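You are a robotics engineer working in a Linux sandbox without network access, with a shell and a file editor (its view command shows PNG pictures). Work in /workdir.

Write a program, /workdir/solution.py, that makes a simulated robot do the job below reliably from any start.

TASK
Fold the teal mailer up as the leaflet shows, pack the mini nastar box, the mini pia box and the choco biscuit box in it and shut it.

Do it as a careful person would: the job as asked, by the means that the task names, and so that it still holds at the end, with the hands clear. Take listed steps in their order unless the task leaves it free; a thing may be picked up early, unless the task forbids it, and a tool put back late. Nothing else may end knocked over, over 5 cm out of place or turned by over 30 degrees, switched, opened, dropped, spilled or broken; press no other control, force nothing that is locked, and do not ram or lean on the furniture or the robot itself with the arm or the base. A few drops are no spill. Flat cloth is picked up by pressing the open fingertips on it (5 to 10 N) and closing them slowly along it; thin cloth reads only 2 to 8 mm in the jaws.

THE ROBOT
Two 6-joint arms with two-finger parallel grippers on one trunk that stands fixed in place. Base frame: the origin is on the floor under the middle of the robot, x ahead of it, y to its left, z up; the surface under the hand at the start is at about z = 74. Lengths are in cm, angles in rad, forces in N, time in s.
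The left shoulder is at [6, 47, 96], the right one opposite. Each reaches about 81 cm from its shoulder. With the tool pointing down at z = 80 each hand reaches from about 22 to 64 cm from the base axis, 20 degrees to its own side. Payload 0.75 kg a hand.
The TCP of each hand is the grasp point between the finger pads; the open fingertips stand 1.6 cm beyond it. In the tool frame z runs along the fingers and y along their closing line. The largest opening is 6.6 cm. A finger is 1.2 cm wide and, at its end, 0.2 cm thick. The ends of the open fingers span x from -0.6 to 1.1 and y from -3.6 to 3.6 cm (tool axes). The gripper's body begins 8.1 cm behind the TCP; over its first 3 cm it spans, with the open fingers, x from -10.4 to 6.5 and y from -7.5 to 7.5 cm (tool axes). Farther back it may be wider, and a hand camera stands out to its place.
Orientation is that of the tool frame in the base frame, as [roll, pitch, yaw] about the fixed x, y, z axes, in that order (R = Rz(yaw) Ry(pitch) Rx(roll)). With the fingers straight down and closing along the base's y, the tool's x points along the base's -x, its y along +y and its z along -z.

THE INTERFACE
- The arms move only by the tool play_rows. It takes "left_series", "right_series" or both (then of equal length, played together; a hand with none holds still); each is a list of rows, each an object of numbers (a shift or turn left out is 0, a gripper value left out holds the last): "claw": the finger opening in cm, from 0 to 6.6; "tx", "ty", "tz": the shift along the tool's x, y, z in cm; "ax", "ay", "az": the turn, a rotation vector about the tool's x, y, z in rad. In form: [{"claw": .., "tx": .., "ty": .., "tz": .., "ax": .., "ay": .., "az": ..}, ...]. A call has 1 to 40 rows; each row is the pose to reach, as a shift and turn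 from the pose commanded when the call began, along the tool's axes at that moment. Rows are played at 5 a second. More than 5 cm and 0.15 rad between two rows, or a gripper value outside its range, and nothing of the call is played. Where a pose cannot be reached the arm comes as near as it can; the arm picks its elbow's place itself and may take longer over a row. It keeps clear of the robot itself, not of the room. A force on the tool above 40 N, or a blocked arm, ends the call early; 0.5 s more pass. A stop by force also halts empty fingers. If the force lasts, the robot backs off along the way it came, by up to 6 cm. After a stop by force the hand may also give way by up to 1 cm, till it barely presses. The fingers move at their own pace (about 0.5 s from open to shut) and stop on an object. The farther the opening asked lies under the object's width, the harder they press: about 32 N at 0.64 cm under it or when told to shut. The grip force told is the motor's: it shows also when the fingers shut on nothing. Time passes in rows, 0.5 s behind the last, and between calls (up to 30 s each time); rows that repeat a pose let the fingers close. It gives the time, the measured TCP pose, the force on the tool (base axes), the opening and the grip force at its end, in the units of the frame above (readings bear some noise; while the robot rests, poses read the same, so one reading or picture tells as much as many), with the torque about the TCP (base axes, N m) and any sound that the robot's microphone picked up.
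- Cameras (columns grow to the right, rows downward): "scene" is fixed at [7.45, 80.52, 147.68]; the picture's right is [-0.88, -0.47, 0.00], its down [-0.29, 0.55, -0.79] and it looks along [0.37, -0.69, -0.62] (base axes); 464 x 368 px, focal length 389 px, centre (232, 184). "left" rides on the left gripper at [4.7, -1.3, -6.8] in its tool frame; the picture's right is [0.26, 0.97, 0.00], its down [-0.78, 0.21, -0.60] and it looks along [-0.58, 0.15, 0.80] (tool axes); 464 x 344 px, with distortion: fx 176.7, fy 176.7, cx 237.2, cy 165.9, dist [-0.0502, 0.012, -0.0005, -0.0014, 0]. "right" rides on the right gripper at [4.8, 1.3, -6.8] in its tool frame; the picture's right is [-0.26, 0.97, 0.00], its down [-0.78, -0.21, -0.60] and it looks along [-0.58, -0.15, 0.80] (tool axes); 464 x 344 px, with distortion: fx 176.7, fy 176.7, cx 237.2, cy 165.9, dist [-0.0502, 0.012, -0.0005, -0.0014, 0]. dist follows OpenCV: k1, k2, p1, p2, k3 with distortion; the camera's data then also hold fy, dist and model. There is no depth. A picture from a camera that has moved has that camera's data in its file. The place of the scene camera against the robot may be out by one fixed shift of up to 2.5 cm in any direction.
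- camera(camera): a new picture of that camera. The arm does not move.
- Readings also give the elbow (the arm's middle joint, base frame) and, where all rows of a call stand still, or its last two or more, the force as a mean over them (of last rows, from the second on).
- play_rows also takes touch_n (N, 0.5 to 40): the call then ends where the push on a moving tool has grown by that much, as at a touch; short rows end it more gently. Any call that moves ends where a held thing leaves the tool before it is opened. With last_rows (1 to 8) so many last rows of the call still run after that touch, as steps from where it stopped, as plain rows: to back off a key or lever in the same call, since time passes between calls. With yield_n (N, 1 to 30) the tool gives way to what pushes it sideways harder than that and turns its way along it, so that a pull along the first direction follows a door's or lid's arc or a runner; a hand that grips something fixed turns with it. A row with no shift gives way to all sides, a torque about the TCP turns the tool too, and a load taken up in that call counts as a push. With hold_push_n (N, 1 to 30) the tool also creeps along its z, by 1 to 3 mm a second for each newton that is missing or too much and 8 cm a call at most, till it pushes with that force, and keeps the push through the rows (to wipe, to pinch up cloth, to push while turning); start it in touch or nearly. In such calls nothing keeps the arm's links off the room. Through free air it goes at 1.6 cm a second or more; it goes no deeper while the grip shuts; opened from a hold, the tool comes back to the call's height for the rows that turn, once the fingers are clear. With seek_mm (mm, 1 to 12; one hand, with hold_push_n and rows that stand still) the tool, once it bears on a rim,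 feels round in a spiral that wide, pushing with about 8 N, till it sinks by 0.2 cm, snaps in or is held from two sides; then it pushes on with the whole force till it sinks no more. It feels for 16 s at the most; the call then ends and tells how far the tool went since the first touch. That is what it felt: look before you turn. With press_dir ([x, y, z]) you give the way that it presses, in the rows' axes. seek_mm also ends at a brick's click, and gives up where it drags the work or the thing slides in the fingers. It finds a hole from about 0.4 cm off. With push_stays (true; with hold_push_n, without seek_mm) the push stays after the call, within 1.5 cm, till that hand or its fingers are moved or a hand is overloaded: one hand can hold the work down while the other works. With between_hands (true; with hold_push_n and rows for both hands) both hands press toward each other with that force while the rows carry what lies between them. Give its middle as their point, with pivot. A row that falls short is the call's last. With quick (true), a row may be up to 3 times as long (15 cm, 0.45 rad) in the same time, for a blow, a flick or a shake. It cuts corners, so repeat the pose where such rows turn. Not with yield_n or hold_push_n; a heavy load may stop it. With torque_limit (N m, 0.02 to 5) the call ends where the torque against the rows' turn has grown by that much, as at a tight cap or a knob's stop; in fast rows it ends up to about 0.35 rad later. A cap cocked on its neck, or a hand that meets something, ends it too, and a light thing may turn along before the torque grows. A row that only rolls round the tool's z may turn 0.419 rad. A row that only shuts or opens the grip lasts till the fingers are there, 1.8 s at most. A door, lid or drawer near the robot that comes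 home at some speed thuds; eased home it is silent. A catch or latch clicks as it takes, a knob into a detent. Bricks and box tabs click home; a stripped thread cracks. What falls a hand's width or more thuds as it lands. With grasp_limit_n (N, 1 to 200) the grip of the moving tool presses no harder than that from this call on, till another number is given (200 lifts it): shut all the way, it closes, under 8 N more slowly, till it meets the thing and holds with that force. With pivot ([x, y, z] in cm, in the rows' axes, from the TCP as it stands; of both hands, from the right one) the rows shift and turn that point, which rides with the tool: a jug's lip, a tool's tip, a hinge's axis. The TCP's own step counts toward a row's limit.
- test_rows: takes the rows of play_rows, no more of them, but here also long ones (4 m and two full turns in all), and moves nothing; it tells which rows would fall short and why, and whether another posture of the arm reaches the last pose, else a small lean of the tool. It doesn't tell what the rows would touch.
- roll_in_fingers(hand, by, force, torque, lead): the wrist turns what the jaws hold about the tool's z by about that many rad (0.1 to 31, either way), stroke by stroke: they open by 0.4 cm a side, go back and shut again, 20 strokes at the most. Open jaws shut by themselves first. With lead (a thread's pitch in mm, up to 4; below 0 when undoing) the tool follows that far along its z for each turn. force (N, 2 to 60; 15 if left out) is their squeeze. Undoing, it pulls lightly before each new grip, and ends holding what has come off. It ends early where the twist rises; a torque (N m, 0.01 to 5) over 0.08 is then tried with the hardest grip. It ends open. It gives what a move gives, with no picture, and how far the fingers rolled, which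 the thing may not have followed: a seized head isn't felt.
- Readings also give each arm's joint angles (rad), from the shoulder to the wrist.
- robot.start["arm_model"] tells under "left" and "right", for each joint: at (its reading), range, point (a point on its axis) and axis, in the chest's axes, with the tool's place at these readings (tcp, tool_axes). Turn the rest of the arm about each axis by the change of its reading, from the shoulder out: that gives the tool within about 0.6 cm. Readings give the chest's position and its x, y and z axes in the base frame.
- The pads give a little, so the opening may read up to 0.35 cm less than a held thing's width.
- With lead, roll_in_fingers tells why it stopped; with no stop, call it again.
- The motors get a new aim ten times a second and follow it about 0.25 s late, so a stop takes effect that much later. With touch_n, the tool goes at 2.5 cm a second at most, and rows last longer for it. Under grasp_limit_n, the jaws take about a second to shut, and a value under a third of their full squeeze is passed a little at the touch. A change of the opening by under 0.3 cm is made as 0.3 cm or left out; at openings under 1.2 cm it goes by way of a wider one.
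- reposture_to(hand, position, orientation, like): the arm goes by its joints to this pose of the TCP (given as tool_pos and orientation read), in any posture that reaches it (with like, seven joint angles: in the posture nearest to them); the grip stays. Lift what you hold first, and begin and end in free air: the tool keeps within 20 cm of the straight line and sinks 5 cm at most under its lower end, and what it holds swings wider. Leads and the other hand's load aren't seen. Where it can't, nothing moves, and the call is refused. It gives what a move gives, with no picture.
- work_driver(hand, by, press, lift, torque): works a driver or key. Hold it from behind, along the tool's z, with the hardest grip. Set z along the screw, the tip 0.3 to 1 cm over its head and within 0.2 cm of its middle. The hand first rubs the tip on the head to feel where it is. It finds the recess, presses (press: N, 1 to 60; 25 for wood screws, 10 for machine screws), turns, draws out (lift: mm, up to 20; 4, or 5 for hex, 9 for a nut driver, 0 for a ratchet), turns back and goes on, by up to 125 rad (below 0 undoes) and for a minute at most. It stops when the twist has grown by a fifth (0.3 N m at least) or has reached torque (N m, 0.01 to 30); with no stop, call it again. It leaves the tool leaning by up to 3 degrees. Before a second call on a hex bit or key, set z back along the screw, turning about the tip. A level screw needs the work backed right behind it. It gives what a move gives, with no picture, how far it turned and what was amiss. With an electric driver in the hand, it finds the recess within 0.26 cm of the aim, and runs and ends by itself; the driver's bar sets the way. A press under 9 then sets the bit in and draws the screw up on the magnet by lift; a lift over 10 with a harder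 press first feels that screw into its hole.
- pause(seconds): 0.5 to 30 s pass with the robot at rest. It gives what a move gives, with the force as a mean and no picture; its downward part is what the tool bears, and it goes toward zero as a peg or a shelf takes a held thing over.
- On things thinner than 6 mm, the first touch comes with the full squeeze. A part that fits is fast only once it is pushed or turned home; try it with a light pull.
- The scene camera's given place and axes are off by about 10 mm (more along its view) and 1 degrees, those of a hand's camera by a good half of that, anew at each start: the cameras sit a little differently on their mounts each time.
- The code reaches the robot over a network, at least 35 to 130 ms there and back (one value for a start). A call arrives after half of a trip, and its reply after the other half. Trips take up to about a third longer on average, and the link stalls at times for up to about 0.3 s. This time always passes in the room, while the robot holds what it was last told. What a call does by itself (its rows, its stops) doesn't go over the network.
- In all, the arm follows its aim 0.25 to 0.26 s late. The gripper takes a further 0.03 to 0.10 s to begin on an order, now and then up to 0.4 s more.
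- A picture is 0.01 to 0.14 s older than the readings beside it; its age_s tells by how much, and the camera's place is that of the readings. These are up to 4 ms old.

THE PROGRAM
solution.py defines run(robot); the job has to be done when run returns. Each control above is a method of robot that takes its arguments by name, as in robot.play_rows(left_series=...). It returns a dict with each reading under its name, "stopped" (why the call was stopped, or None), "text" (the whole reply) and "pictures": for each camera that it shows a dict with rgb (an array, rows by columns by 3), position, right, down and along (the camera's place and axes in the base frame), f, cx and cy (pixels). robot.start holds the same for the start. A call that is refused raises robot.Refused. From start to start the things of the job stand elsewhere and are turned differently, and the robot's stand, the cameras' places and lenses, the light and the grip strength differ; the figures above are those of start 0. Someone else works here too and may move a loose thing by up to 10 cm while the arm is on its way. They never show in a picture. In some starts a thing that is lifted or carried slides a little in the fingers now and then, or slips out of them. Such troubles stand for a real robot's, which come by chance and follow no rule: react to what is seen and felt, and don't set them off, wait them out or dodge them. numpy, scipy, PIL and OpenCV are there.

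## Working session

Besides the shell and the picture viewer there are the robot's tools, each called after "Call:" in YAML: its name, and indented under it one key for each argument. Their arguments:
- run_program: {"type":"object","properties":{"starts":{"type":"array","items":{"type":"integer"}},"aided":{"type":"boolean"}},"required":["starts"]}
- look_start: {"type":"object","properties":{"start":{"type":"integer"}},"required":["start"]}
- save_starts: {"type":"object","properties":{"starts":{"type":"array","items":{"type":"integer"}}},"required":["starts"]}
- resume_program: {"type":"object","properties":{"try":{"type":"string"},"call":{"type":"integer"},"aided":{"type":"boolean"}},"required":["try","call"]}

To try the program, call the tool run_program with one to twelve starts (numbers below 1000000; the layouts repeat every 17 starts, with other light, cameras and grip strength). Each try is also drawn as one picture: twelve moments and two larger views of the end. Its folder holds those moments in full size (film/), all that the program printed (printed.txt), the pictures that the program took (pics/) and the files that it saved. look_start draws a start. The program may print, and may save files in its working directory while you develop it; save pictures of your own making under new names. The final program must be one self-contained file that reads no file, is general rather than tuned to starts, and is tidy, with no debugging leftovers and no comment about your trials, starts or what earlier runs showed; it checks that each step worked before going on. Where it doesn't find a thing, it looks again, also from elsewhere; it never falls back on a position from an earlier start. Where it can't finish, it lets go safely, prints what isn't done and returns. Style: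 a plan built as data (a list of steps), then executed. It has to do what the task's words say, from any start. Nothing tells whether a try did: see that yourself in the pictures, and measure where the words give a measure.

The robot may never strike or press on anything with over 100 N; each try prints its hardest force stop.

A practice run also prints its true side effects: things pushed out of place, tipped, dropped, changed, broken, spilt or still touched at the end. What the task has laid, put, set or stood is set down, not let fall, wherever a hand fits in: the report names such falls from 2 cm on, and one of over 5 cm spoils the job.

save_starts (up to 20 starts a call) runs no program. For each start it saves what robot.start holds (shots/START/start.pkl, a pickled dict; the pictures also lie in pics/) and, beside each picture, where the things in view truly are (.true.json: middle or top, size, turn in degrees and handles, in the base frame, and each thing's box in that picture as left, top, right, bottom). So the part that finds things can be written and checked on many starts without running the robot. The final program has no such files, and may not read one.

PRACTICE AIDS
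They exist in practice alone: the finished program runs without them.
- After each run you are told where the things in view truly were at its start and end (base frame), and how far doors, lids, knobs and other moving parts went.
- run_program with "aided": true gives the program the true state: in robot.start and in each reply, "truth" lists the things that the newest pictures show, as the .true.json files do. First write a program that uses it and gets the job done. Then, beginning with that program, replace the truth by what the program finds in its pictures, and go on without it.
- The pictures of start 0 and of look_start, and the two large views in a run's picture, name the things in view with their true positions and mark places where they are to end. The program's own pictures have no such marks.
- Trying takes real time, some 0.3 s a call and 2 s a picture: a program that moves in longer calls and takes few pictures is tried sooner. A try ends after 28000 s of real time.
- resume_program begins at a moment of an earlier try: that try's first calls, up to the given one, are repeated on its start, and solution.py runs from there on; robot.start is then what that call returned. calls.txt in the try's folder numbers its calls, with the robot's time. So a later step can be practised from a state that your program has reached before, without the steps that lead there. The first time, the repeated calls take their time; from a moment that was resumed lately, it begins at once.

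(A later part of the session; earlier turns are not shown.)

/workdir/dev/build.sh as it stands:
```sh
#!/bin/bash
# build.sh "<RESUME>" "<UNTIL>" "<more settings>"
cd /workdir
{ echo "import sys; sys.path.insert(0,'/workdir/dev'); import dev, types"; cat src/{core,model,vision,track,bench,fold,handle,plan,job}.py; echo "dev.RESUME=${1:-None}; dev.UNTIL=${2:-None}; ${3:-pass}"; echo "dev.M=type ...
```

```bash
cd /workdir && head -45 runs/077_start101/log.txt | sed 's/  */ /g' | cut -c1-150; python3 dev/final.py; cp -r src bak/src_077
```

```text
== pack the choco biscuit box at 1240.7
- None pack choco biscuit box 
1246 r [27.5 20.0 11.8] e 0.29 0.14 -0.25 F 5 -13 -0 w 6.54 
 good choco bis [ 57.83 -28.09 89.55] fill 0.83 [57.9, -28.0, 74.8] -90.0 0
 places None None [ 57.83 -28.09 89.55]
 carry right [ 57.83 -28.09 89.55] 0 (array([ 37.23, -1.39, -87.78]), 4.55) 180
1248 r [27.5 19.6 8.3] e 0.25 0.03 -0.03 F -0 0 2 w 6.54 
1249 r [27.5 19.6 3.3] e 0.00 -0.11 -0.19 F -1 3 1 w 6.54 
1250 r [27.5 19.6 3.5] e -0.03 -0.10 -0.20 F 1 -3 1 w 6.54 
 good choco bis None fill 0.83 [55.6, -20.4, 74.8] -89.0 0
 places None None None
 RECOVER the choco biscuit box has been moved
1252 l [-20.9 -3.0 15.0] e -0.04 -0.03 0.23 F 2 2 -1 w 6.6 
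1253 l [-25.6 -3.0 19.7] e -0.03 -0.29 0.16 F 1 -1 -5 w 6.6 
1254 l [-25.6 -3.0 19.7] e -0.04 -0.34 0.22 F 1 -0 -5 w 6.6 
1256 l [-21.0 -3.0 15.0] e -0.06 0.11 0.28 F -2 -4 1 w 6.6 
1257 r [27.5 19.6 3.5] e -0.03 -0.10 -0.20 F 1 -3 1 w 6.54 
1258 r [27.5 19.6 10.5] e 0.03 -0.32 -0.44 F 0 0 -5 w 6.54 
1260 r [27.5 19.6 14.2] e -0.03 -0.29 -0.42 F -0 1 -4 w 6.54 
1265 r [21.0 -3.0 15.0] e -0.18 -0.24 0.14 F -2 7 -3 w 6.54 
 see 0.79 328 lid=-37 [ 37.3 -1.4 -88. ] [ 0.2 0. -0.3]
- None pack choco biscuit box 1
1271 r [2.5 -1.0 12.0] e 0.37 0.18 -0.02 F 8 -5 1 w 6.54 
 good choco bis None fill 0.83 [55.6, -20.4, 74.8] -89.0 0
1277 r [21.0 -3.0 15.0] e -0.04 0.05 0.19 F -2 6 -3 w 6.54 
 see 0.79 316 lid=-37 [ 37.2 -1.4 -87.9] [ 0.1 0. -0.2]
1280 l [-37.5 -3.8 22.2] e 0.05 0.03 -0.02 F -1 -1 -3 w 6.6 
1283 r [34.4 -6.5 22.2] e 0.13 -0.11 0.19 F 1 1 -4 w 6.54 
1286 l [-23.2 5.6 24.2] e -0.01 -0.00 -0.14 F -6 -6 -2 w 6.6 
1288 r [20.8 4.0 24.2] e 0.12 -0.02 -0.12 F 5 -8 -2 w 6.54 
 RECOVER found choco biscuit box ((22, 6, 24), 0, 88, 0) right [ 55.66 -20.65 90.24]
1290 l [-37.5 -3.8 22.2] e -0.01 0.29 0.04 F 5 5 1 w 6.6 
1292 r [34.4 -6.5 22.2] e -0.14 0.09 0.02 F -4 5 1 w 6.54 
1296 r [20.0 17.7 11.8] e 0.05 -0.00 -0.55 F 7 -13 1 w 6.54 
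 good choco bis [ 55.62 -20.5 90.56] fill 0.83 [55.6, -20.4, 74.8] -89.0 0
 places None None [ 55.62 -20.5 90.56]
 carry right [ 55.62 -20.5 90.56] 0 (array([ 37.22, -1.37, -87.88]), 4.55) 180
1297 r [19.8 17.7 8.3] e -0.04 0.01 0.06 F -0 0 3 w 6.54 
1299 r [19.8 17.7 3.3] e -0.14 0.04 -0.14 F 0 0 3 w 6.54 
1300 r [19.9 17.7 3.5] e -0.05 -0.26 -0.59 F -6 10 -2 w 6.54 
1301 r [19.9 17.9 3.8] e -0.09 -0.22 -0.35 F 4 -9 -0 w 6.54 
 good choco bis [ 55.63 -20.5 90.5 ] fill 0.81 [55.6, -20.4, 74.8] -89.0 0
 places None None [ 55.63 -20.5 90.5 ]
1302 r [19.9 17.9 3.3] e -0.23 0.08 0.04 F -2 1 3 w 6.54 
1304 r [19.9 17.9 3.1] e -0.14 -0.12 -0.22 F 2 -7 2 w 6.54 
unused ['run'] lines 1898 long 0
  play {'lines'}
```

Call:
run_program:
  starts: [106,107,108,109,110,111,112,113,114,115]

```text
start 106: the program ran to its end; ended at 1892 s after 879 calls; force stops 0; side effects: none; picture: runs/078_start106/film.png
truly, at the start (base frame, cm): teal mailer middle [32.7, 2.6, 74.1], turned -127.0 degrees; mini nastar box middle [36.5, 30.0, 74.8], turned -133.0 degrees; teal mailer inside top [33.0, 2.4, 74.3], turned -127.0 degrees; mini pia box middle [31.4, -29.4, 74.8], turned 34.0 degrees; choco biscuit box middle [49.3, -26.2, 74.8], turned 18.0 degrees; teal mailer right lid wing middle [39.7, -15.9, 74.1], turned to 0.0 degrees (shut 90.0, open 0.0); teal mailer right back ear middle [32.9, -11.0, 74.1], turned to 0.0 degrees (shut 90.0, open 0.0); teal mailer front wall middle [25.9, 7.8, 74.1], turned to -0.0 degrees (shut 90.0, open 0.0); teal mailer left front ear middle [32.5, 16.2, 74.1], turned to -0.0 degrees (shut 90.0, open 0.0); teal mailer right wall top middle [22.7, -10.5, 74.1], turned to 0.0 degrees (shut 90.0, open 0.0); teal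 mailer right inner wall middle [20.3, -13.6, 74.1], turned to 0.0 degrees (shut 90.0, open 0.0); teal mailer left outer wall middle [40.3, 12.5, 74.1], turned to -0.0 degrees (shut 90.0, open 0.0); teal mailer right front ear middle [19.5, -0.8, 74.1], turned to -0.0 degrees (shut 90.0, open 0.0); teal mailer lid middle [46.1, -7.7, 74.1], turned to -0.0 degrees (shut 90.0, open 0.0); teal mailer right outer wall middle [25.1, -7.3, 74.1], turned to -0.0 degrees (shut 90.0, open 0.0); teal mailer tuck flap middle [52.5, -12.6, 74.1], turned to -0.0 degrees (shut 90.0, open 0.0)
truly, at the end (base frame, cm): teal mailer middle [46.1, 0.3, 74.2], turned -48.0 degrees; mini nastar box middle [45.5, 0.8, 75.1], turned -48.0 degrees; teal mailer inside top [46.4, 0.5, 74.3], turned -48.0 degrees; mini pia box middle [45.7, 0.4, 76.7], turned -50.0 degrees; choco biscuit box middle [45.8, 0.2, 78.3], turned -50.0 degrees; teal mailer left lid wing middle [43.0, 7.3, 86.1], turned to 97.6 degrees (shut 90.0, open 0.0); teal mailer left wall top middle [40.5, 6.6, 81.4], turned to 94.8 degrees (shut 90.0, open 0.0); teal mailer left outer wall middle [40.3, 6.9, 77.8], turned to 89.6 degrees (shut 90.0, open 0.0); teal mailer left inner wall middle [40.7, 6.4, 77.8], turned to 84.6 degrees (shut 90.0, open 0.0); teal mailer tuck flap middle [47.4, 1.4, 91.7], turned to 75.4 degrees (shut 90.0, open 0.0); teal mailer lid middle [49.8, 3.5, 86.2], turned to 0.2 degrees (shut 90.0, open 0.0); teal mailer right wall top middle [51.8, -6.1, 81.4], turned to 93.6 degrees (shut 90.0, open 0.0); teal mailer right lid wing middle [52.7, -3.8, 86.1], turned to 96.8 degrees (shut 90.0, open 0.0); teal mailer front wall middle [42.5, -3.0, 77.8], turned to 90.5 degrees (shut 90.0, open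 0.0); teal mailer right outer wall middle [52.0, -6.4, 77.8], turned to 89.6 degrees (shut 90.0, open 0.0); teal mailer right inner wall middle [51.5, -5.8, 77.8], turned to 85.8 degrees (shut 90.0, open 0.0)
truly, parts that move: teal mailer right lid wing turns from 90 (shut) to 0 (open) degrees: 0 at the start, -21.5 to 166.5 on the way, 96.8 at the end; teal mailer right back ear turns from 90 (shut) to 0 (open) degrees: 0 at the start, -72.3 to 159.2 on the way, 89.4 at the end; teal mailer front wall turns from 90 (shut) to 0 (open) degrees: -0 at the start, -0 to 151.7 on the way, 90.5 at the end; teal mailer left front ear turns from 90 (shut) to 0 (open) degrees: -0 at the start, -40.8 to 160.8 on the way, 89.4 at the end; teal mailer right wall top turns from 90 (shut) to 0 (open) degrees: 0 at the start, -0.1 to 98.1 on the way, 93.6 at the end; teal mailer right inner wall turns from 90 (shut) to 0 (open) degrees: 0 at the start, 0 to 111.8 on the way, 85.8 at the end; teal mailer left outer wall turns from 90 (shut) to 0 (open) degrees: -0 at the start, -0.1 to 90.4 on the way, 89.6 at the end; teal mailer right front ear turns from 90 (shut) to 0 (open) degrees: -0 at the start, -40.8 to 158.4 on the way, 89.4 at the end
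In the move clear_away, the mini nastar box has been moved.
In the move tuck, the right hand cannot reach [47. -2. 92.].
The mailer is folded, packed and shut.

start 107: the program ran to its end; ended at 1581 s after 758 calls; force stops 0; side effects: none; picture: runs/078_start107/film.png
truly, at the start (base frame, cm): teal mailer middle [34.9, 5.8, 74.1], turned -82.0 degrees; mini nastar box middle [22.4, 25.3, 74.8], turned 104.0 degrees; teal mailer inside top [35.2, 5.8, 74.3], turned -82.0 degrees; mini pia box middle [34.4, -26.7, 74.8], turned 109.0 degrees; choco biscuit box middle [61.8, -10.9, 74.8], turned -160.0 degrees; teal mailer left outer wall middle [33.1, 18.2, 74.1], turned to -0.0 degrees (shut 90.0, open 0.0); teal mailer left back ear middle [41.7, 17.5, 74.1], turned to 0.0 degrees (shut 90.0, open 0.0); teal mailer left wall top middle [32.5, 22.1, 74.1], turned to 0.0 degrees (shut 90.0, open 0.0); teal mailer left inner wall middle [32.0, 25.9, 74.1], turned to 0.0 degrees (shut 90.0, open 0.0); teal mailer left front ear middle [25.0, 15.1, 74.1], turned to -0.0 degrees (shut 90.0, open 0.0); teal mailer left lid wing middle [50.0, 18.4, 74.1], turned to 0.0 degrees (shut 90.0, open 0.0); teal mailer back wall middle [43.3, 7.0, 74.1], turned to -0.0 degrees (shut 90.0, open 0.0); teal mailer front wall middle [26.4, 4.6, 74.1], turned to -0.0 degrees (shut 90.0, open 0.0); teal mailer lid middle [51.6, 8.2, 74.1], turned to -0.0 degrees (shut 90.0, open 0.0); teal mailer right front ear middle [28.1, -6.0, 74.1], turned to -0.0 degrees (shut 90.0, open 0.0); teal mailer right outer wall middle [36.6, -6.6, 74.1], turned to -0.0 degrees (shut 90.0, open 0.0)
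truly, at the end (base frame, cm): teal mailer middle [37.5, -1.2, 74.1], turned -87.0 degrees; mini nastar box middle [37.6, -1.1, 75.1], turned 94.0 degrees; mini pia box middle [37.9, -1.6, 76.7], turned 93.0 degrees; choco biscuit box middle [37.7, -0.9, 78.3], turned 93.0 degrees; teal mailer left wall top middle [37.0, 7.3, 81.4], turned to 94.1 degrees (shut 90.0, open 0.0); teal mailer right wall top middle [38.0, -9.7, 81.4], turned to 93.8 degrees (shut 90.0, open 0.0); teal mailer left outer wall middle [37.0, 7.6, 77.8], turned to 89.7 degrees (shut 90.0, open 0.0); teal mailer right outer wall middle [38.0, -10.0, 77.8], turned to 89.6 degrees (shut 90.0, open 0.0); teal mailer left inner wall middle [37.1, 6.9, 77.8], turned to 85.3 degrees (shut 90.0, open 0.0); teal mailer left lid wing middle [37.4, 6.3, 78.6], turned to 94.2 degrees (shut 90.0, open 0.0); teal mailer right inner wall middle [37.9, -9.3, 77.8], turned to 85.6 degrees (shut 90.0, open 0.0); teal mailer right lid wing middle [38.2, -8.6, 78.6], turned to 95.5 degrees (shut 90.0, open 0.0); teal mailer lid middle [37.5, -1.2, 81.2], turned to 91.4 degrees (shut 90.0, open 0.0); teal mailer front wall middle [32.6, -1.5, 77.8], turned to 89.3 degrees (shut 90.0, open 0.0); teal mailer tuck flap middle [32.9, -1.4, 77.7], turned to 88.2 degrees (shut 90.0, open 0.0); teal mailer back wall middle [42.3, -0.9, 77.8], turned to 91.0 degrees (shut 90.0, open 0.0)
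truly, parts that move: teal mailer left outer wall turns from 90 (shut) to 0 (open) degrees: -0 at the start, -0.1 to 90.5 on the way, 89.7 at the end; teal mailer left back ear turns from 90 (shut) to 0 (open) degrees: 0 at the start, -71.5 to 160 on the way, 89.5 at the end; teal mailer left wall top turns from 90 (shut) to 0 (open) degrees: 0 at the start, 0 to 99.3 on the way, 94.1 at the end; teal mailer left inner wall turns from 90 (shut) to 0 (open) degrees: 0 at the start, 0 to 110.5 on the way, 85.3 at the end; teal mailer left front ear turns from 90 (shut) to 0 (open) degrees: -0 at the start, -41.6 to 159.5 on the way, 89.8 at the end; teal mailer left lid wing turns from 90 (shut) to 0 (open) degrees: 0 at the start, 0 to 164 on the way, 94.2 at the end; teal mailer back wall turns from 90 (shut) to 0 (open) degrees: -0 at the start, -0 to 96.4 on the way, 91 at the end; teal mailer front wall turns from 90 (shut) to 0 (open) degrees: -0 at the start, -0 to 152.1 on the way, 89.3 at the end
The mailer is folded, packed and shut.

start 108: the program ran to its end; ended at 1411 s after 681 calls; force stops 0; side effects: none; picture: runs/078_start108/film.png
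truly, at the start (base frame, cm): teal mailer middle [25.8, 6.9, 74.1], turned -75.0 degrees; mini nastar box middle [35.3, 44.5, 74.8], turned 25.0 degrees; teal mailer inside top [26.2, 7.0, 74.3], turned -75.0 degrees; mini pia box middle [29.1, -31.8, 74.8], turned -100.0 degrees; choco biscuit box middle [44.5, -21.4, 74.8], turned 137.0 degrees; teal mailer right inner wall middle [31.0, -12.8, 74.1], turned to 0.0 degrees (shut 90.0, open 0.0); teal mailer right wall top middle [30.0, -9.1, 74.1], turned to 0.0 degrees (shut 90.0, open 0.0); teal mailer left back ear middle [31.2, 19.3, 74.1], turned to 0.0 degrees (shut 90.0, open 0.0); teal mailer back wall middle [34.1, 9.0, 74.1], turned to -0.0 degrees (shut 90.0, open 0.0); teal mailer right outer wall middle [29.0, -5.2, 74.1], turned to -0.0 degrees (shut 90.0, open 0.0); teal mailer left lid wing middle [39.4, 21.2, 74.1], turned to 0.0 degrees (shut 90.0, open 0.0); teal mailer right back ear middle [36.6, -1.3, 74.1], turned to 0.0 degrees (shut 90.0, open 0.0); teal mailer left outer wall middle [22.6, 19.0, 74.1], turned to -0.0 degrees (shut 90.0, open 0.0); teal mailer lid middle [42.2, 11.2, 74.1], turned to -0.0 degrees (shut 90.0, open 0.0); teal mailer left wall top middle [21.6, 22.8, 74.1], turned to 0.0 degrees (shut 90.0, open 0.0); teal mailer right front ear middle [20.4, -5.6, 74.1], turned to -0.0 degrees (shut 90.0, open 0.0)
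truly, at the end (base frame, cm): teal mailer middle [38.2, -1.8, 74.1], turned -88.0 degrees; mini nastar box middle [38.2, -1.2, 75.1], turned 92.0 degrees; mini pia box middle [38.4, -1.7, 76.7], turned -89.0 degrees; choco biscuit box middle [38.4, -1.7, 78.3], turned 91.0 degrees; teal mailer right wall top middle [38.5, -10.3, 81.4], turned to 93.2 degrees (shut 90.0, open 0.0); teal mailer left wall top middle [37.9, 6.7, 81.4], turned to 94.3 degrees (shut 90.0, open 0.0); teal mailer right outer wall middle [38.6, -10.7, 77.8], turned to 89.6 degrees (shut 90.0, open 0.0); teal mailer left outer wall middle [37.9, 7.0, 77.8], turned to 89.7 degrees (shut 90.0, open 0.0); teal mailer right inner wall middle [38.5, -10.0, 77.9], turned to 86.2 degrees (shut 90.0, open 0.0); teal mailer right lid wing middle [38.8, -9.2, 78.6], turned to 95.9 degrees (shut 90.0, open 0.0); teal mailer left inner wall middle [37.9, 6.3, 77.8], turned to 85.1 degrees (shut 90.0, open 0.0); teal mailer left lid wing middle [38.2, 5.6, 78.6], turned to 95.4 degrees (shut 90.0, open 0.0); teal mailer lid middle [38.2, -1.8, 81.2], turned to 91.4 degrees (shut 90.0, open 0.0); teal mailer tuck flap middle [33.6, -2.0, 77.8], turned to 88.3 degrees (shut 90.0, open 0.0); teal mailer front wall middle [33.3, -2.0, 77.8], turned to 89.3 degrees (shut 90.0, open 0.0); teal mailer back wall middle [43.0, -1.6, 77.8], turned to 91.0 degrees (shut 90.0, open 0.0)
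truly, parts that move: teal mailer right inner wall turns from 90 (shut) to 0 (open) degrees: 0 at the start, 0 to 110.3 on the way, 86.2 at the end; teal mailer right wall top turns from 90 (shut) to 0 (open) degrees: 0 at the start, -0.3 to 98.2 on the way, 93.2 at the end; teal mailer left back ear turns from 90 (shut) to 0 (open) degrees: 0 at the start, -74.9 to 159.4 on the way, 89.8 at the end; teal mailer back wall turns from 90 (shut) to 0 (open) degrees: -0 at the start, -0 to 98.2 on the way, 91 at the end; teal mailer right outer wall turns from 90 (shut) to 0 (open) degrees: -0 at the start, -0 to 90.4 on the way, 89.6 at the end; teal mailer left lid wing turns from 90 (shut) to 0 (open) degrees: 0 at the start, 0 to 165.1 on the way, 95.4 at the end; teal mailer right back ear turns from 90 (shut) to 0 (open) degrees: 0 at the start, -74.9 to 161.3 on the way, 89.4 at the end; teal mailer left outer wall turns from 90 (shut) to 0 (open) degrees: -0 at the start, -0 to 90.5 on the way, 89.7 at the end
In the move pack, the mini nastar box has been moved.
The mailer is folded, packed and shut.

start 109: the program ran to its end; ended at 1557 s after 727 calls; force stops 0; side effects: none; picture: runs/078_start109/film.png
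truly, at the start (base frame, cm): teal mailer middle [34.8, -7.7, 74.1], turned -125.0 degrees; mini nastar box middle [36.2, 24.7, 74.8], turned -43.0 degrees; teal mailer inside top [35.2, -7.9, 74.3], turned -125.0 degrees; mini pia box middle [23.2, -38.7, 74.8], turned 88.0 degrees; choco biscuit box middle [30.5, -43.7, 74.8], turned -87.0 degrees; teal mailer left front ear middle [34.2, 5.9, 74.1], turned to -0.0 degrees (shut 90.0, open 0.0); teal mailer left outer wall middle [42.1, 2.5, 74.1], turned to -0.0 degrees (shut 90.0, open 0.0); teal mailer front wall middle [27.9, -2.7, 74.1], turned to -0.0 degrees (shut 90.0, open 0.0); teal mailer left wall top middle [44.4, 5.7, 74.1], turned to 0.0 degrees (shut 90.0, open 0.0); teal mailer left inner wall middle [46.7, 8.9, 74.1], turned to 0.0 degrees (shut 90.0, open 0.0); teal mailer left back ear middle [47.9, -3.9, 74.1], turned to 0.0 degrees (shut 90.0, open 0.0); teal mailer back wall middle [41.8, -12.7, 74.1], turned to -0.0 degrees (shut 90.0, open 0.0); teal mailer right front ear middle [21.8, -11.5, 74.1], turned to -0.0 degrees (shut 90.0, open 0.0); teal mailer right outer wall middle [27.6, -17.9, 74.1], turned to -0.0 degrees (shut 90.0, open 0.0); teal mailer left lid wing middle [54.6, -9.0, 74.1], turned to 0.0 degrees (shut 90.0, open 0.0); teal mailer right lid wing middle [42.5, -25.9, 74.1], turned to 0.0 degrees (shut 90.0, open 0.0)
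truly, at the end (base frame, cm): teal mailer middle [38.9, -3.7, 74.1], turned -88.0 degrees; mini pia box middle [38.9, -3.7, 76.7], turned 92.0 degrees; choco biscuit box middle [39.0, -3.3, 78.3], turned -88.0 degrees; teal mailer left wall top middle [38.6, 4.8, 81.4], turned to 94.2 degrees (shut 90.0, open 0.0); teal mailer right wall top middle [39.2, -12.2, 81.4], turned to 93.4 degrees (shut 90.0, open 0.0); teal mailer left outer wall middle [38.6, 5.1, 77.8], turned to 89.7 degrees (shut 90.0, open 0.0); teal mailer right outer wall middle [39.2, -12.5, 77.8], turned to 89.6 degrees (shut 90.0, open 0.0); teal mailer left inner wall middle [38.6, 4.4, 77.8], turned to 85.2 degrees (shut 90.0, open 0.0); teal mailer left lid wing middle [38.9, 3.7, 78.6], turned to 96.9 degrees (shut 90.0, open 0.0); teal mailer right inner wall middle [39.2, -11.8, 77.8], turned to 86.0 degrees (shut 90.0, open 0.0); teal mailer right lid wing middle [39.5, -11.2, 78.6], turned to 94.9 degrees (shut 90.0, open 0.0); teal mailer lid middle [38.9, -3.7, 81.2], turned to 91.4 degrees (shut 90.0, open 0.0); teal mailer tuck flap middle [34.3, -3.9, 77.7], turned to 88.3 degrees (shut 90.0, open 0.0); teal mailer front wall middle [34.0, -3.9, 77.8], turned to 89.3 degrees (shut 90.0, open 0.0); teal mailer back wall middle [43.7, -3.5, 77.8], turned to 91.0 degrees (shut 90.0, open 0.0); leaflet middle [65.7, 28.6, 87.3], turned -93.0 degrees
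truly, parts that move: teal mailer left front ear turns from 90 (shut) to 0 (open) degrees: -0 at the start, -49.2 to 161.7 on the way, 89.6 at the end; teal mailer left outer wall turns from 90 (shut) to 0 (open) degrees: -0 at the start, -0.1 to 90.4 on the way, 89.7 at the end; teal mailer front wall turns from 90 (shut) to 0 (open) degrees: -0 at the start, -0 to 154 on the way, 89.3 at the end; teal mailer left wall top turns from 90 (shut) to 0 (open) degrees: 0 at the start, -0.1 to 98.3 on the way, 94.2 at the end; teal mailer left inner wall turns from 90 (shut) to 0 (open) degrees: 0 at the start, 0 to 110.7 on the way, 85.2 at the end; teal mailer left back ear turns from 90 (shut) to 0 (open) degrees: 0 at the start, -75.2 to 162.9 on the way, 89.5 at the end; teal mailer back wall turns from 90 (shut) to 0 (open) degrees: -0 at the start, -0 to 99.1 on the way, 91 at the end; teal mailer right front ear turns from 90 (shut) to 0 (open) degrees: -0 at the start, -49.2 to 161.9 on the way, 89.4 at the end
In the move pack, the mini nastar box has been moved.
The mailer is folded, packed and shut.

start 110: the program ran to its end; ended at 1580 s after 723 calls; force stops 0; side effects: none; picture: runs/078_start110/film.png
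truly, at the start (base frame, cm): teal mailer middle [41.4, -25.1, 74.1], turned 18.0 degrees; mini nastar box middle [47.4, 26.8, 74.8], turned -14.0 degrees; teal mailer inside top [41.3, -24.7, 74.3], turned 18.0 degrees; mini pia box middle [35.8, -47.8, 74.8], turned -49.0 degrees; choco biscuit box middle [65.7, -31.0, 74.8], turned -67.0 degrees; teal mailer tuck flap middle [33.7, -1.3, 74.1], turned to -0.0 degrees (shut 90.0, open 0.0); teal mailer lid middle [36.1, -9.0, 74.1], turned to -0.0 degrees (shut 90.0, open 0.0); teal mailer left lid wing middle [26.3, -12.3, 74.1], turned to 0.0 degrees (shut 90.0, open 0.0); teal mailer right lid wing middle [46.0, -5.9, 74.1], turned to 0.0 degrees (shut 90.0, open 0.0); teal mailer back wall middle [38.7, -16.9, 74.1], turned to -0.0 degrees (shut 90.0, open 0.0); teal mailer left back ear middle [28.7, -20.4, 74.1], turned to 0.0 degrees (shut 90.0, open 0.0); teal mailer left outer wall middle [29.5, -28.9, 74.1], turned to -0.0 degrees (shut 90.0, open 0.0); teal mailer left front ear middle [33.9, -36.3, 74.1], turned to -0.0 degrees (shut 90.0, open 0.0); teal mailer left wall top middle [25.7, -30.2, 74.1], turned to -0.0 degrees (shut 90.0, open 0.0); teal mailer left inner wall middle [22.0, -31.4, 74.1], turned to -0.0 degrees (shut 90.0, open 0.0); teal mailer front wall middle [44.0, -33.2, 74.1], turned to -0.0 degrees (shut 90.0, open 0.0)
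truly, at the end (base frame, cm): teal mailer middle [37.6, -3.3, 74.1], turned -86.0 degrees; mini pia box middle [37.8, -3.2, 76.7], turned -86.0 degrees; choco biscuit box middle [37.9, -2.7, 78.3], turned -87.0 degrees; teal mailer right wall top middle [38.1, -11.8, 81.4], turned to 93.3 degrees (shut 90.0, open 0.0); teal mailer left wall top middle [37.1, 5.2, 81.4], turned to 94.2 degrees (shut 90.0, open 0.0); teal mailer right outer wall middle [38.1, -12.1, 77.8], turned to 89.6 degrees (shut 90.0, open 0.0); teal mailer right inner wall middle [38.1, -11.4, 77.9], turned to 86.1 degrees (shut 90.0, open 0.0); teal mailer right lid wing middle [38.3, -10.7, 78.6], turned to 94.8 degrees (shut 90.0, open 0.0); teal mailer left outer wall middle [37.0, 5.6, 77.8], turned to 89.7 degrees (shut 90.0, open 0.0); teal mailer left inner wall middle [37.1, 4.9, 77.8], turned to 85.2 degrees (shut 90.0, open 0.0); teal mailer left lid wing middle [37.4, 4.2, 78.6], turned to 95.9 degrees (shut 90.0, open 0.0); teal mailer lid middle [37.6, -3.3, 81.3], turned to 91.2 degrees (shut 90.0, open 0.0); teal mailer tuck flap middle [33.0, -3.6, 77.8], turned to 88.4 degrees (shut 90.0, open 0.0); teal mailer front wall middle [32.7, -3.6, 77.8], turned to 89.3 degrees (shut 90.0, open 0.0); teal mailer back wall middle [42.4, -3.0, 77.8], turned to 91.0 degrees (shut 90.0, open 0.0); leaflet middle [72.3, 30.1, 87.3], turned -96.0 degrees
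truly, parts that move: teal mailer tuck flap turns from 90 (shut) to 0 (open) degrees: -0 at the start, -0 to 138.3 on the way, 88.4 at the end; teal mailer lid turns from 90 (shut) to 0 (open) degrees: -0 at the start, -71.6 to 91.5 on the way, 91.2 at the end; teal mailer left lid wing turns from 90 (shut) to 0 (open) degrees: 0 at the start, 0 to 164.1 on the way, 95.9 at the end; teal mailer right lid wing turns from 90 (shut) to 0 (open) degrees: 0 at the start, -21 to 162.9 on the way, 94.8 at the end; teal mailer back wall turns from 90 (shut) to 0 (open) degrees: -0 at the start, -0 to 97.7 on the way, 91 at the end; teal mailer left back ear turns from 90 (shut) to 0 (open) degrees: 0 at the start, -73.6 to 161.5 on the way, 89.4 at the end; teal mailer left outer wall turns from 90 (shut) to 0 (open) degrees: -0 at the start, -0.1 to 90.5 on the way, 89.7 at the end; teal mailer left front ear turns from 90 (shut) to 0 (open) degrees: -0 at the start, -27.8 to 160.8 on the way, 89.8 at the end
The mailer is folded, packed and shut.

start 111: the program ran to its end; ended at 1754 s after 819 calls; force stops 0; side effects: none; picture: runs/078_start111/film.png
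truly, at the start (base frame, cm): teal mailer middle [29.7, 7.7, 74.1], turned -119.0 degrees; mini nastar box middle [31.2, 35.2, 74.8], turned 50.0 degrees; teal mailer inside top [30.0, 7.5, 74.3], turned -119.0 degrees; mini pia box middle [54.7, -19.9, 74.8], turned -30.0 degrees; choco biscuit box middle [29.5, -32.3, 74.8], turned -44.0 degrees; teal mailer right lid wing middle [39.4, -9.5, 74.1], turned to 0.0 degrees (shut 90.0, open 0.0); teal mailer right back ear middle [31.9, -5.6, 74.1], turned to 0.0 degrees (shut 90.0, open 0.0); teal mailer left outer wall middle [35.7, 18.7, 74.1], turned to -0.0 degrees (shut 90.0, open 0.0); teal mailer left front ear middle [27.5, 21.1, 74.1], turned to -0.0 degrees (shut 90.0, open 0.0); teal mailer left wall top middle [37.7, 22.2, 74.1], turned to 0.0 degrees (shut 90.0, open 0.0); teal mailer left back ear middle [42.2, 13.0, 74.1], turned to 0.0 degrees (shut 90.0, open 0.0); teal mailer front wall middle [22.2, 11.9, 74.1], turned to -0.0 degrees (shut 90.0, open 0.0); teal mailer back wall middle [37.2, 3.6, 74.1], turned to -0.0 degrees (shut 90.0, open 0.0); teal mailer lid middle [44.5, -0.4, 74.1], turned to -0.0 degrees (shut 90.0, open 0.0); teal mailer tuck flap middle [51.6, -4.3, 74.1], turned to -0.0 degrees (shut 90.0, open 0.0); teal mailer right wall top middle [21.7, -6.7, 74.1], turned to 0.0 degrees (shut 90.0, open 0.0)
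truly, at the end (base frame, cm): teal mailer middle [43.0, -1.1, 74.1], turned -53.0 degrees; mini nastar box middle [42.5, -0.6, 75.1], turned 128.0 degrees; teal mailer inside top [43.4, -0.8, 74.3], turned -53.0 degrees; mini pia box middle [42.8, -0.9, 76.7], turned -53.0 degrees; choco biscuit box middle [43.0, -0.8, 78.3], turned 127.0 degrees; teal mailer left lid wing middle [39.5, 5.5, 85.3], turned to 96.5 degrees (shut 90.0, open 0.0); teal mailer left wall top middle [38.0, 5.8, 81.4], turned to 94.2 degrees (shut 90.0, open 0.0); teal mailer left outer wall middle [37.8, 6.0, 77.8], turned to 89.7 degrees (shut 90.0, open 0.0); teal mailer right lid wing middle [48.5, -6.5, 85.3], turned to 92.6 degrees (shut 90.0, open 0.0); teal mailer right wall top middle [48.1, -7.9, 81.4], turned to 93.3 degrees (shut 90.0, open 0.0); teal mailer tuck flap middle [42.5, -1.5, 91.1], turned to 68.4 degrees (shut 90.0, open 0.0); teal mailer right inner wall middle [47.9, -7.6, 77.9], turned to 86.1 degrees (shut 90.0, open 0.0); teal mailer front wall middle [39.1, -4.0, 77.8], turned to 90.5 degrees (shut 90.0, open 0.0); teal mailer lid middle [46.0, 1.1, 86.1], turned to 13.1 degrees (shut 90.0, open 0.0); teal mailer back wall middle [46.9, 1.8, 77.8], turned to 90.7 degrees (shut 90.0, open 0.0)
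truly, parts that move: teal mailer right lid wing turns from 90 (shut) to 0 (open) degrees: 0 at the start, -22.1 to 163.4 on the way, 92.6 at the end; teal mailer right back ear turns from 90 (shut) to 0 (open) degrees: 0 at the start, -75.7 to 166 on the way, 89.5 at the end; teal mailer left outer wall turns from 90 (shut) to 0 (open) degrees: -0 at the start, -0.1 to 90.4 on the way, 89.7 at the end; teal mailer left front ear turns from 90 (shut) to 0 (open) degrees: -0 at the start, -44.5 to 160.9 on the way, 89.4 at the end; teal mailer left wall top turns from 90 (shut) to 0 (open) degrees: 0 at the start, -0.1 to 98.2 on the way, 94.2 at the end; teal mailer left back ear turns from 90 (shut) to 0 (open) degrees: 0 at the start, -75.7 to 160.7 on the way, 89.4 at the end; teal mailer front wall turns from 90 (shut) to 0 (open) degrees: -0 at the start, -0 to 152.8 on the way, 90.5 at the end; teal mailer back wall turns from 90 (shut) to 0 (open) degrees: -0 at the start, -0 to 107.3 on the way, 90.7 at the end
In the move pack, the mini nastar box has been moved.
In the move crease_flap, the right hand cannot reach [ 50. -11.  91.].
In the move tuck, the right hand cannot reach [46. -0. 92.].
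The mailer is folded, packed and shut.

start 112: the program ran to its end; ended at 1486 s after 696 calls; force stops 0; side effects: none; picture: runs/078_start112/film.png
truly, at the start (base frame, cm): teal mailer middle [40.1, -15.9, 74.1], turned -116.0 degrees; mini nastar box middle [29.1, 17.3, 74.8], turned -6.0 degrees; teal mailer inside top [40.5, -16.1, 74.3], turned -116.0 degrees; mini pia box middle [31.8, -48.4, 74.8], turned -160.0 degrees; choco biscuit box middle [44.0, -36.9, 74.8], turned -17.0 degrees; teal mailer left front ear middle [37.2, -2.7, 74.1], turned to -0.0 degrees (shut 90.0, open 0.0); teal mailer front wall middle [32.5, -12.2, 74.1], turned to 0.0 degrees (shut 90.0, open 0.0); teal mailer left outer wall middle [45.6, -4.6, 74.1], turned to 0.0 degrees (shut 90.0, open 0.0); teal mailer right front ear middle [27.9, -21.9, 74.1], turned to -0.0 degrees (shut 90.0, open 0.0); teal mailer left wall top middle [47.3, -1.1, 74.1], turned to -0.0 degrees (shut 90.0, open 0.0); teal mailer right inner wall middle [31.3, -34.3, 74.1], turned to -0.0 degrees (shut 90.0, open 0.0); teal mailer left inner wall middle [49.0, 2.5, 74.1], turned to -0.0 degrees (shut 90.0, open 0.0); teal mailer right wall top middle [33.0, -30.8, 74.1], turned to -0.0 degrees (shut 90.0, open 0.0); teal mailer right outer wall middle [34.7, -27.2, 74.1], turned to 0.0 degrees (shut 90.0, open 0.0); teal mailer left back ear middle [52.3, -9.9, 74.1], turned to 0.0 degrees (shut 90.0, open 0.0); teal mailer right back ear middle [43.1, -29.1, 74.1], turned to 0.0 degrees (shut 90.0, open 0.0)
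truly, at the end (base frame, cm): teal mailer middle [38.7, -3.5, 74.1], turned -93.0 degrees; mini pia box middle [39.1, -3.4, 76.7], turned -93.0 degrees; choco biscuit box middle [39.1, -3.5, 78.3], turned 88.0 degrees; teal mailer right wall top middle [38.3, -12.0, 81.5], turned to 88.4 degrees (shut 90.0, open 0.0); teal mailer left wall top middle [39.2, 5.0, 81.4], turned to 94.1 degrees (shut 90.0, open 0.0); teal mailer right outer wall middle [38.3, -12.4, 77.8], turned to 89.6 degrees (shut 90.0, open 0.0); teal mailer left outer wall middle [39.2, 5.3, 77.8], turned to 89.7 degrees (shut 90.0, open 0.0); teal mailer right inner wall middle [38.4, -11.6, 77.9], turned to 91.1 degrees (shut 90.0, open 0.0); teal mailer right lid wing middle [38.6, -11.1, 78.6], turned to 92.9 degrees (shut 90.0, open 0.0); teal mailer left inner wall middle [39.1, 4.6, 77.8], turned to 85.3 degrees (shut 90.0, open 0.0); teal mailer left lid wing middle [39.4, 3.9, 78.6], turned to 95.6 degrees (shut 90.0, open 0.0); teal mailer lid middle [38.8, -3.5, 81.2], turned to 91.4 degrees (shut 90.0, open 0.0); teal mailer tuck flap middle [34.1, -3.3, 77.7], turned to 88.3 degrees (shut 90.0, open 0.0); teal mailer front wall middle [33.8, -3.3, 77.8], turned to 89.3 degrees (shut 90.0, open 0.0); teal mailer back wall middle [43.6, -3.7, 77.8], turned to 91.0 degrees (shut 90.0, open 0.0); leaflet middle [71.0, 28.1, 87.3], turned -85.0 degrees
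truly, parts that move: teal mailer left front ear turns from 90 (shut) to 0 (open) degrees: -0 at the start, -27.9 to 161.2 on the way, 89.8 at the end; teal mailer front wall turns from 90 (shut) to 0 (open) degrees: 0 at the start, 0 to 148.7 on the way, 89.3 at the end; teal mailer left outer wall turns from 90 (shut) to 0 (open) degrees: 0 at the start, 0 to 90.6 on the way, 89.7 at the end; teal mailer right front ear turns from 90 (shut) to 0 (open) degrees: -0 at the start, -27.9 to 161.5 on the way, 89.5 at the end; teal mailer left wall top turns from 90 (shut) to 0 (open) degrees: -0 at the start, -0.1 to 96.6 on the way, 94.1 at the end; teal mailer right inner wall turns from 90 (shut) to 0 (open) degrees: -0 at the start, -0 to 112.6 on the way, 91.1 at the end; teal mailer left inner wall turns from 90 (shut) to 0 (open) degrees: -0 at the start, -0 to 110.6 on the way, 85.3 at the end; teal mailer right wall top turns from 90 (shut) to 0 (open) degrees: -0 at the start, -0.1 to 97.9 on the way, 88.4 at the end
In the move clear_away, the mini nastar box has been moved.
The mailer is folded, packed and shut.

start 113: the program ran to its end; ended at 1520 s after 745 calls; force stops 0; side effects: none; picture: runs/078_start113/film.png
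truly, at the start (base frame, cm): teal mailer middle [34.3, -12.2, 74.1], turned -89.0 degrees; mini nastar box middle [23.0, 33.0, 74.8], turned 139.0 degrees; teal mailer inside top [34.7, -12.2, 74.3], turned -89.0 degrees; mini pia box middle [38.1, -44.8, 74.8], turned -52.0 degrees; choco biscuit box middle [47.6, -32.3, 74.8], turned 16.0 degrees; teal mailer left wall top middle [34.1, 4.3, 74.1], turned to 0.0 degrees (shut 90.0, open 0.0); teal mailer left outer wall middle [34.2, 0.3, 74.1], turned to -0.0 degrees (shut 90.0, open 0.0); teal mailer left inner wall middle [34.1, 8.2, 74.1], turned to 0.0 degrees (shut 90.0, open 0.0); teal mailer left back ear middle [42.6, -1.4, 74.1], turned to 0.0 degrees (shut 90.0, open 0.0); teal mailer right inner wall middle [34.6, -32.6, 74.1], turned to 0.0 degrees (shut 90.0, open 0.0); teal mailer left front ear middle [25.8, -1.7, 74.1], turned to -0.0 degrees (shut 90.0, open 0.0); teal mailer right wall top middle [34.5, -28.7, 74.1], turned to 0.0 degrees (shut 90.0, open 0.0); teal mailer left lid wing middle [51.0, -1.6, 74.1], turned to 0.0 degrees (shut 90.0, open 0.0); teal mailer right back ear middle [42.8, -22.7, 74.1], turned to 0.0 degrees (shut 90.0, open 0.0); teal mailer right outer wall middle [34.5, -24.7, 74.1], turned to -0.0 degrees (shut 90.0, open 0.0); teal mailer back wall middle [42.9, -12.1, 74.1], turned to -0.0 degrees (shut 90.0, open 0.0)
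truly, at the end (base frame, cm): teal mailer middle [38.2, -3.6, 74.1], turned -86.0 degrees; mini pia box middle [38.1, -3.0, 76.7], turned 92.0 degrees; choco biscuit box middle [38.2, -3.4, 78.3], turned -88.0 degrees; teal mailer right wall top middle [38.7, -12.1, 81.4], turned to 93.5 degrees (shut 90.0, open 0.0); teal mailer left wall top middle [37.6, 4.9, 81.4], turned to 94.2 degrees (shut 90.0, open 0.0); teal mailer right outer wall middle [38.7, -12.4, 77.8], turned to 89.6 degrees (shut 90.0, open 0.0); teal mailer right lid wing middle [38.9, -11.1, 78.6], turned to 92.7 degrees (shut 90.0, open 0.0); teal mailer right inner wall middle [38.7, -11.7, 77.8], turned to 85.9 degrees (shut 90.0, open 0.0); teal mailer left outer wall middle [37.6, 5.2, 77.8], turned to 89.7 degrees (shut 90.0, open 0.0); teal mailer left inner wall middle [37.7, 4.5, 77.8], turned to 85.2 degrees (shut 90.0, open 0.0); teal mailer left lid wing middle [38.0, 3.8, 78.6], turned to 97.6 degrees (shut 90.0, open 0.0); teal mailer lid middle [38.2, -3.6, 81.3], turned to 91.3 degrees (shut 90.0, open 0.0); teal mailer tuck flap middle [33.5, -3.9, 77.8], turned to 88.4 degrees (shut 90.0, open 0.0); teal mailer front wall middle [33.2, -3.9, 77.8], turned to 89.3 degrees (shut 90.0, open 0.0); teal mailer back wall middle [43.0, -3.3, 77.8], turned to 91.0 degrees (shut 90.0, open 0.0); leaflet middle [67.7, 20.2, 87.3], turned -88.0 degrees
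truly, parts that move: teal mailer left wall top turns from 90 (shut) to 0 (open) degrees: 0 at the start, 0 to 95.2 on the way, 94.2 at the end; teal mailer left outer wall turns from 90 (shut) to 0 (open) degrees: -0 at the start, -0.1 to 90.5 on the way, 89.7 at the end; teal mailer left inner wall turns from 90 (shut) to 0 (open) degrees: 0 at the start, 0 to 110.7 on the way, 85.2 at the end; teal mailer left back ear turns from 90 (shut) to 0 (open) degrees: 0 at the start, -58.9 to 158.2 on the way, 89.9 at the end; teal mailer right inner wall turns from 90 (shut) to 0 (open) degrees: 0 at the start, 0 to 110.4 on the way, 85.9 at the end; teal mailer left front ear turns from 90 (shut) to 0 (open) degrees: -0 at the start, -28.5 to 160.6 on the way, 89.8 at the end; teal mailer right wall top turns from 90 (shut) to 0 (open) degrees: 0 at the start, -0.1 to 98.8 on the way, 93.5 at the end; teal mailer left lid wing turns from 90 (shut) to 0 (open) degrees: 0 at the start, 0 to 167.4 on the way, 97.6 at the end
In the move clear_away, the mini pia box has been moved.
The mailer is folded, packed and shut.

start 114: the program ran to its end; ended at 1517 s after 719 calls; force stops 0; side effects: none; picture: runs/078_start114/film.png
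truly, at the start (base frame, cm): teal mailer middle [25.3, -4.9, 74.1], turned -96.0 degrees; mini nastar box middle [22.8, 33.2, 74.8], turned 78.0 degrees; teal mailer inside top [25.7, -4.9, 74.3], turned -96.0 degrees; mini pia box middle [33.4, -32.1, 74.8], turned 169.0 degrees; choco biscuit box middle [50.4, -26.5, 74.8], turned -123.0 degrees; teal mailer left back ear middle [34.9, 4.8, 74.1], turned to 0.0 degrees (shut 90.0, open 0.0); teal mailer right lid wing middle [40.9, -17.0, 74.1], turned to 0.0 degrees (shut 90.0, open 0.0); teal mailer left lid wing middle [43.2, 3.6, 74.1], turned to 0.0 degrees (shut 90.0, open 0.0); teal mailer left outer wall middle [26.7, 7.6, 74.1], turned to -0.0 degrees (shut 90.0, open 0.0); teal mailer back wall middle [33.9, -5.8, 74.1], turned to -0.0 degrees (shut 90.0, open 0.0); teal mailer left wall top middle [27.2, 11.5, 74.1], turned to 0.0 degrees (shut 90.0, open 0.0); teal mailer right back ear middle [32.5, -16.4, 74.1], turned to 0.0 degrees (shut 90.0, open 0.0); teal mailer lid middle [42.2, -6.8, 74.1], turned to -0.0 degrees (shut 90.0, open 0.0); teal mailer left inner wall middle [27.6, 15.4, 74.1], turned to 0.0 degrees (shut 90.0, open 0.0); teal mailer right inner wall middle [23.1, -25.1, 74.1], turned to 0.0 degrees (shut 90.0, open 0.0); teal mailer right wall top middle [23.5, -21.2, 74.1], turned to 0.0 degrees (shut 90.0, open 0.0)
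truly, at the end (base frame, cm): teal mailer middle [38.1, -2.4, 74.1], turned -86.0 degrees; mini pia box middle [38.2, -2.6, 76.7], turned 94.0 degrees; choco biscuit box middle [38.2, -2.4, 78.3], turned -87.0 degrees; teal mailer right wall top middle [38.6, -10.9, 81.4], turned to 93.4 degrees (shut 90.0, open 0.0); teal mailer left wall top middle [37.5, 6.1, 81.4], turned to 94.1 degrees (shut 90.0, open 0.0); teal mailer right outer wall middle [38.7, -11.3, 77.8], turned to 89.6 degrees (shut 90.0, open 0.0); teal mailer left outer wall middle [37.5, 6.4, 77.8], turned to 89.7 degrees (shut 90.0, open 0.0); teal mailer right inner wall middle [38.6, -10.5, 77.8], turned to 86.0 degrees (shut 90.0, open 0.0); teal mailer right lid wing middle [38.8, -9.8, 78.6], turned to 97.1 degrees (shut 90.0, open 0.0); teal mailer left inner wall middle [37.5, 5.7, 77.8], turned to 85.3 degrees (shut 90.0, open 0.0); teal mailer left lid wing middle [37.8, 5.1, 78.6], turned to 94.2 degrees (shut 90.0, open 0.0); teal mailer lid middle [38.1, -2.4, 81.3], turned to 91.2 degrees (shut 90.0, open 0.0); teal mailer tuck flap middle [33.4, -2.7, 77.8], turned to 88.5 degrees (shut 90.0, open 0.0); teal mailer front wall middle [33.1, -2.8, 77.8], turned to 89.3 degrees (shut 90.0, open 0.0); teal mailer back wall middle [42.9, -2.1, 77.8], turned to 91.0 degrees (shut 90.0, open 0.0); leaflet middle [68.1, 34.2, 87.3], turned -71.0 degrees
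truly, parts that move: teal mailer left back ear turns from 90 (shut) to 0 (open) degrees: 0 at the start, -73.3 to 158.1 on the way, 90 at the end; teal mailer right lid wing turns from 90 (shut) to 0 (open) degrees: 0 at the start, -20.3 to 165.5 on the way, 97.1 at the end; teal mailer left lid wing turns from 90 (shut) to 0 (open) degrees: 0 at the start, 0 to 163.8 on the way, 94.2 at the end; teal mailer left outer wall turns from 90 (shut) to 0 (open) degrees: -0 at the start, -0 to 90.5 on the way, 89.7 at the end; teal mailer back wall turns from 90 (shut) to 0 (open) degrees: -0 at the start, -0 to 97.4 on the way, 91 at the end; teal mailer left wall top turns from 90 (shut) to 0 (open) degrees: 0 at the start, -0.1 to 98.1 on the way, 94.1 at the end; teal mailer right back ear turns from 90 (shut) to 0 (open) degrees: 0 at the start, -73.3 to 161.4 on the way, 89.4 at the end; teal mailer lid turns from 90 (shut) to 0 (open) degrees: -0 at the start, -73 to 91.5 on the way, 91.2 at the end
The mailer is folded, packed and shut.

start 115: the program ran to its end; ended at 1484 s after 696 calls; force stops 0; side effects: none; picture: runs/078_start115/film.png
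truly, at the start (base frame, cm): teal mailer middle [26.4, -14.9, 74.1], turned -100.0 degrees; mini nastar box middle [35.5, 30.3, 74.8], turned 95.0 degrees; teal mailer inside top [26.8, -15.0, 74.3], turned -100.0 degrees; mini pia box middle [32.7, -45.2, 74.8], turned -31.0 degrees; choco biscuit box middle [45.5, -32.1, 74.8], turned -122.0 degrees; teal mailer left wall top middle [29.2, 1.4, 74.1], turned to 0.0 degrees (shut 90.0, open 0.0); teal mailer left inner wall middle [29.9, 5.2, 74.1], turned to 0.0 degrees (shut 90.0, open 0.0); teal mailer left back ear middle [36.5, -5.8, 74.1], turned to 0.0 degrees (shut 90.0, open 0.0); teal mailer left outer wall middle [28.5, -2.6, 74.1], turned to -0.0 degrees (shut 90.0, open 0.0); teal mailer left lid wing middle [44.7, -7.6, 74.1], turned to 0.0 degrees (shut 90.0, open 0.0); teal mailer right inner wall middle [22.9, -35.0, 74.1], turned to 0.0 degrees (shut 90.0, open 0.0); teal mailer right wall top middle [23.5, -31.1, 74.1], turned to 0.0 degrees (shut 90.0, open 0.0); teal mailer left front ear middle [19.9, -2.9, 74.1], turned to -0.0 degrees (shut 90.0, open 0.0); teal mailer right back ear middle [32.8, -26.8, 74.1], turned to 0.0 degrees (shut 90.0, open 0.0); teal mailer right outer wall middle [24.2, -27.2, 74.1], turned to -0.0 degrees (shut 90.0, open 0.0); teal mailer right lid wing middle [41.2, -28.0, 74.1], turned to 0.0 degrees (shut 90.0, open 0.0)
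truly, at the end (base frame, cm): teal mailer middle [36.5, -5.3, 74.1], turned -87.0 degrees; mini pia box middle [36.7, -5.1, 76.7], turned 93.0 degrees; choco biscuit box middle [36.7, -5.4, 78.3], turned -87.0 degrees; teal mailer left wall top middle [36.0, 3.2, 81.4], turned to 94.3 degrees (shut 90.0, open 0.0); teal mailer right wall top middle [37.0, -13.8, 81.4], turned to 93.4 degrees (shut 90.0, open 0.0); teal mailer left outer wall middle [36.0, 3.5, 77.8], turned to 89.7 degrees (shut 90.0, open 0.0); teal mailer right outer wall middle [37.0, -14.2, 77.8], turned to 89.6 degrees (shut 90.0, open 0.0); teal mailer left inner wall middle [36.0, 2.8, 77.8], turned to 85.1 degrees (shut 90.0, open 0.0); teal mailer left lid wing middle [36.3, 2.1, 78.6], turned to 96.8 degrees (shut 90.0, open 0.0); teal mailer right inner wall middle [37.0, -13.4, 77.9], turned to 86.1 degrees (shut 90.0, open 0.0); teal mailer right lid wing middle [37.2, -12.7, 78.6], turned to 96.7 degrees (shut 90.0, open 0.0); teal mailer lid middle [36.5, -5.3, 81.2], turned to 91.4 degrees (shut 90.0, open 0.0); teal mailer tuck flap middle [31.9, -5.6, 77.7], turned to 88.2 degrees (shut 90.0, open 0.0); teal mailer front wall middle [31.6, -5.6, 77.8], turned to 89.3 degrees (shut 90.0, open 0.0); teal mailer back wall middle [41.3, -5.0, 77.8], turned to 91.0 degrees (shut 90.0, open 0.0); leaflet middle [61.1, 29.6, 87.3], turned -81.0 degrees
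truly, parts that move: teal mailer left wall top turns from 90 (shut) to 0 (open) degrees: 0 at the start, -0.1 to 95.5 on the way, 94.3 at the end; teal mailer left inner wall turns from 90 (shut) to 0 (open) degrees: 0 at the start, 0 to 110.5 on the way, 85.1 at the end; teal mailer left back ear turns from 90 (shut) to 0 (open) degrees: 0 at the start, -71.2 to 160.6 on the way, 89.5 at the end; teal mailer left outer wall turns from 90 (shut) to 0 (open) degrees: -0 at the start, -0 to 90.5 on the way, 89.7 at the end; teal mailer left lid wing turns from 90 (shut) to 0 (open) degrees: 0 at the start, 0 to 165.1 on the way, 96.8 at the end; teal mailer right inner wall turns from 90 (shut) to 0 (open) degrees: 0 at the start, -0.1 to 111.3 on the way, 86.1 at the end; teal mailer right wall top turns from 90 (shut) to 0 (open) degrees: 0 at the start, -0.2 to 99 on the way, 93.4 at the end; teal mailer left front ear turns from 90 (shut) to 0 (open) degrees: -0 at the start, -31.6 to 160.7 on the way, 89.6 at the end
The mailer is folded, packed and shut.
```

```bash
cd /workdir; ls runs/078_start106/pics | tail -40 | tr '\n' ' '; echo; ls runs/078_start111/pics | grep png | tail -40 | tr '\n' ' '; echo; cat dev/mont.py | head -30; tail -5 runs/078_start106/calls.txt | cut -c1-200
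```

```text
797_right.json 797_right.png 799_right.json 799_right.png 805_right.json 805_right.png 815_right.json 815_right.png 824_right.json 824_right.png 829_left.json 829_left.png 835_left.json 835_left.png 844_left.json 844_left.png 849_right.json 849_right.png 853_right.json 853_right.png 861_right.json 861_right.png 865_left.json 865_left.png 881_right.json 881_right.png 885_right.json 885_right.png 895_right.json 895_right.png 905_right.json 905_right.png 916_right.json 916_right.png 925_right.json 925_right.png 934_right.json 934_right.png 942_right.json 942_right.png 
504_right.png 509_right.png 518_right.png 530_right.png 549_right.png 555_left.png 557_left.png 560_left.png 569_right.png 571_right.png 573_right.png 575_left.png 579_left.png 635_left.png 638_left.png 640_right.png 643_right.png 693_right.png 695_right.png 697_right.png 701_right.png 746_right.png 748_right.png 753_right.png 763_right.png 773_right.png 778_left.png 783_left.png 792_left.png 797_right.png 802_right.png 810_right.png 814_left.png 828_right.png 832_right.png 843_right.png 853_right.png 863_right.png 873_right.png 882_right.png 
import sys
from PIL import Image
out=sys.argv[1]; cols=int(sys.argv[2]); sc=float(sys.argv[3]); fs=sys.argv[4:]
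ims=[Image.open(f).convert('RGB') for f in fs]
ims=[i.resize((int(i.width*sc),int(i.height*sc)),Image.LANCZOS) for i in ims]
w=max(i.width for i in ims);h=max(i.height for i in ims)
W=Image.new('RGB',(w*cols,h*((len(ims)+cols-1)//cols)))
for k,i in enumerate(ims): W.paste(i,((k%cols)*w,(k//cols)*h))
W.save(out)
875 1878.0 s play_rows
876 1882.6 s pause
877 1885.2 s play_rows
878 1892.2 s play_rows
879 1892.2 s camera
```

```bash
cd /workdir && p=runs/078_start106/pics; q=runs/078_start111/pics; python3 dev/mont.py m.png 4 0.6 $p/{849,853,861}_right.png $p/865_left.png $p/{881,885,895,905}_right.png  $q/{797,802,810}_right.png $q/814_left.png $q/{828,832,843,853}_right.png; dev/build.sh None None pass
```

```text
(no output)
```

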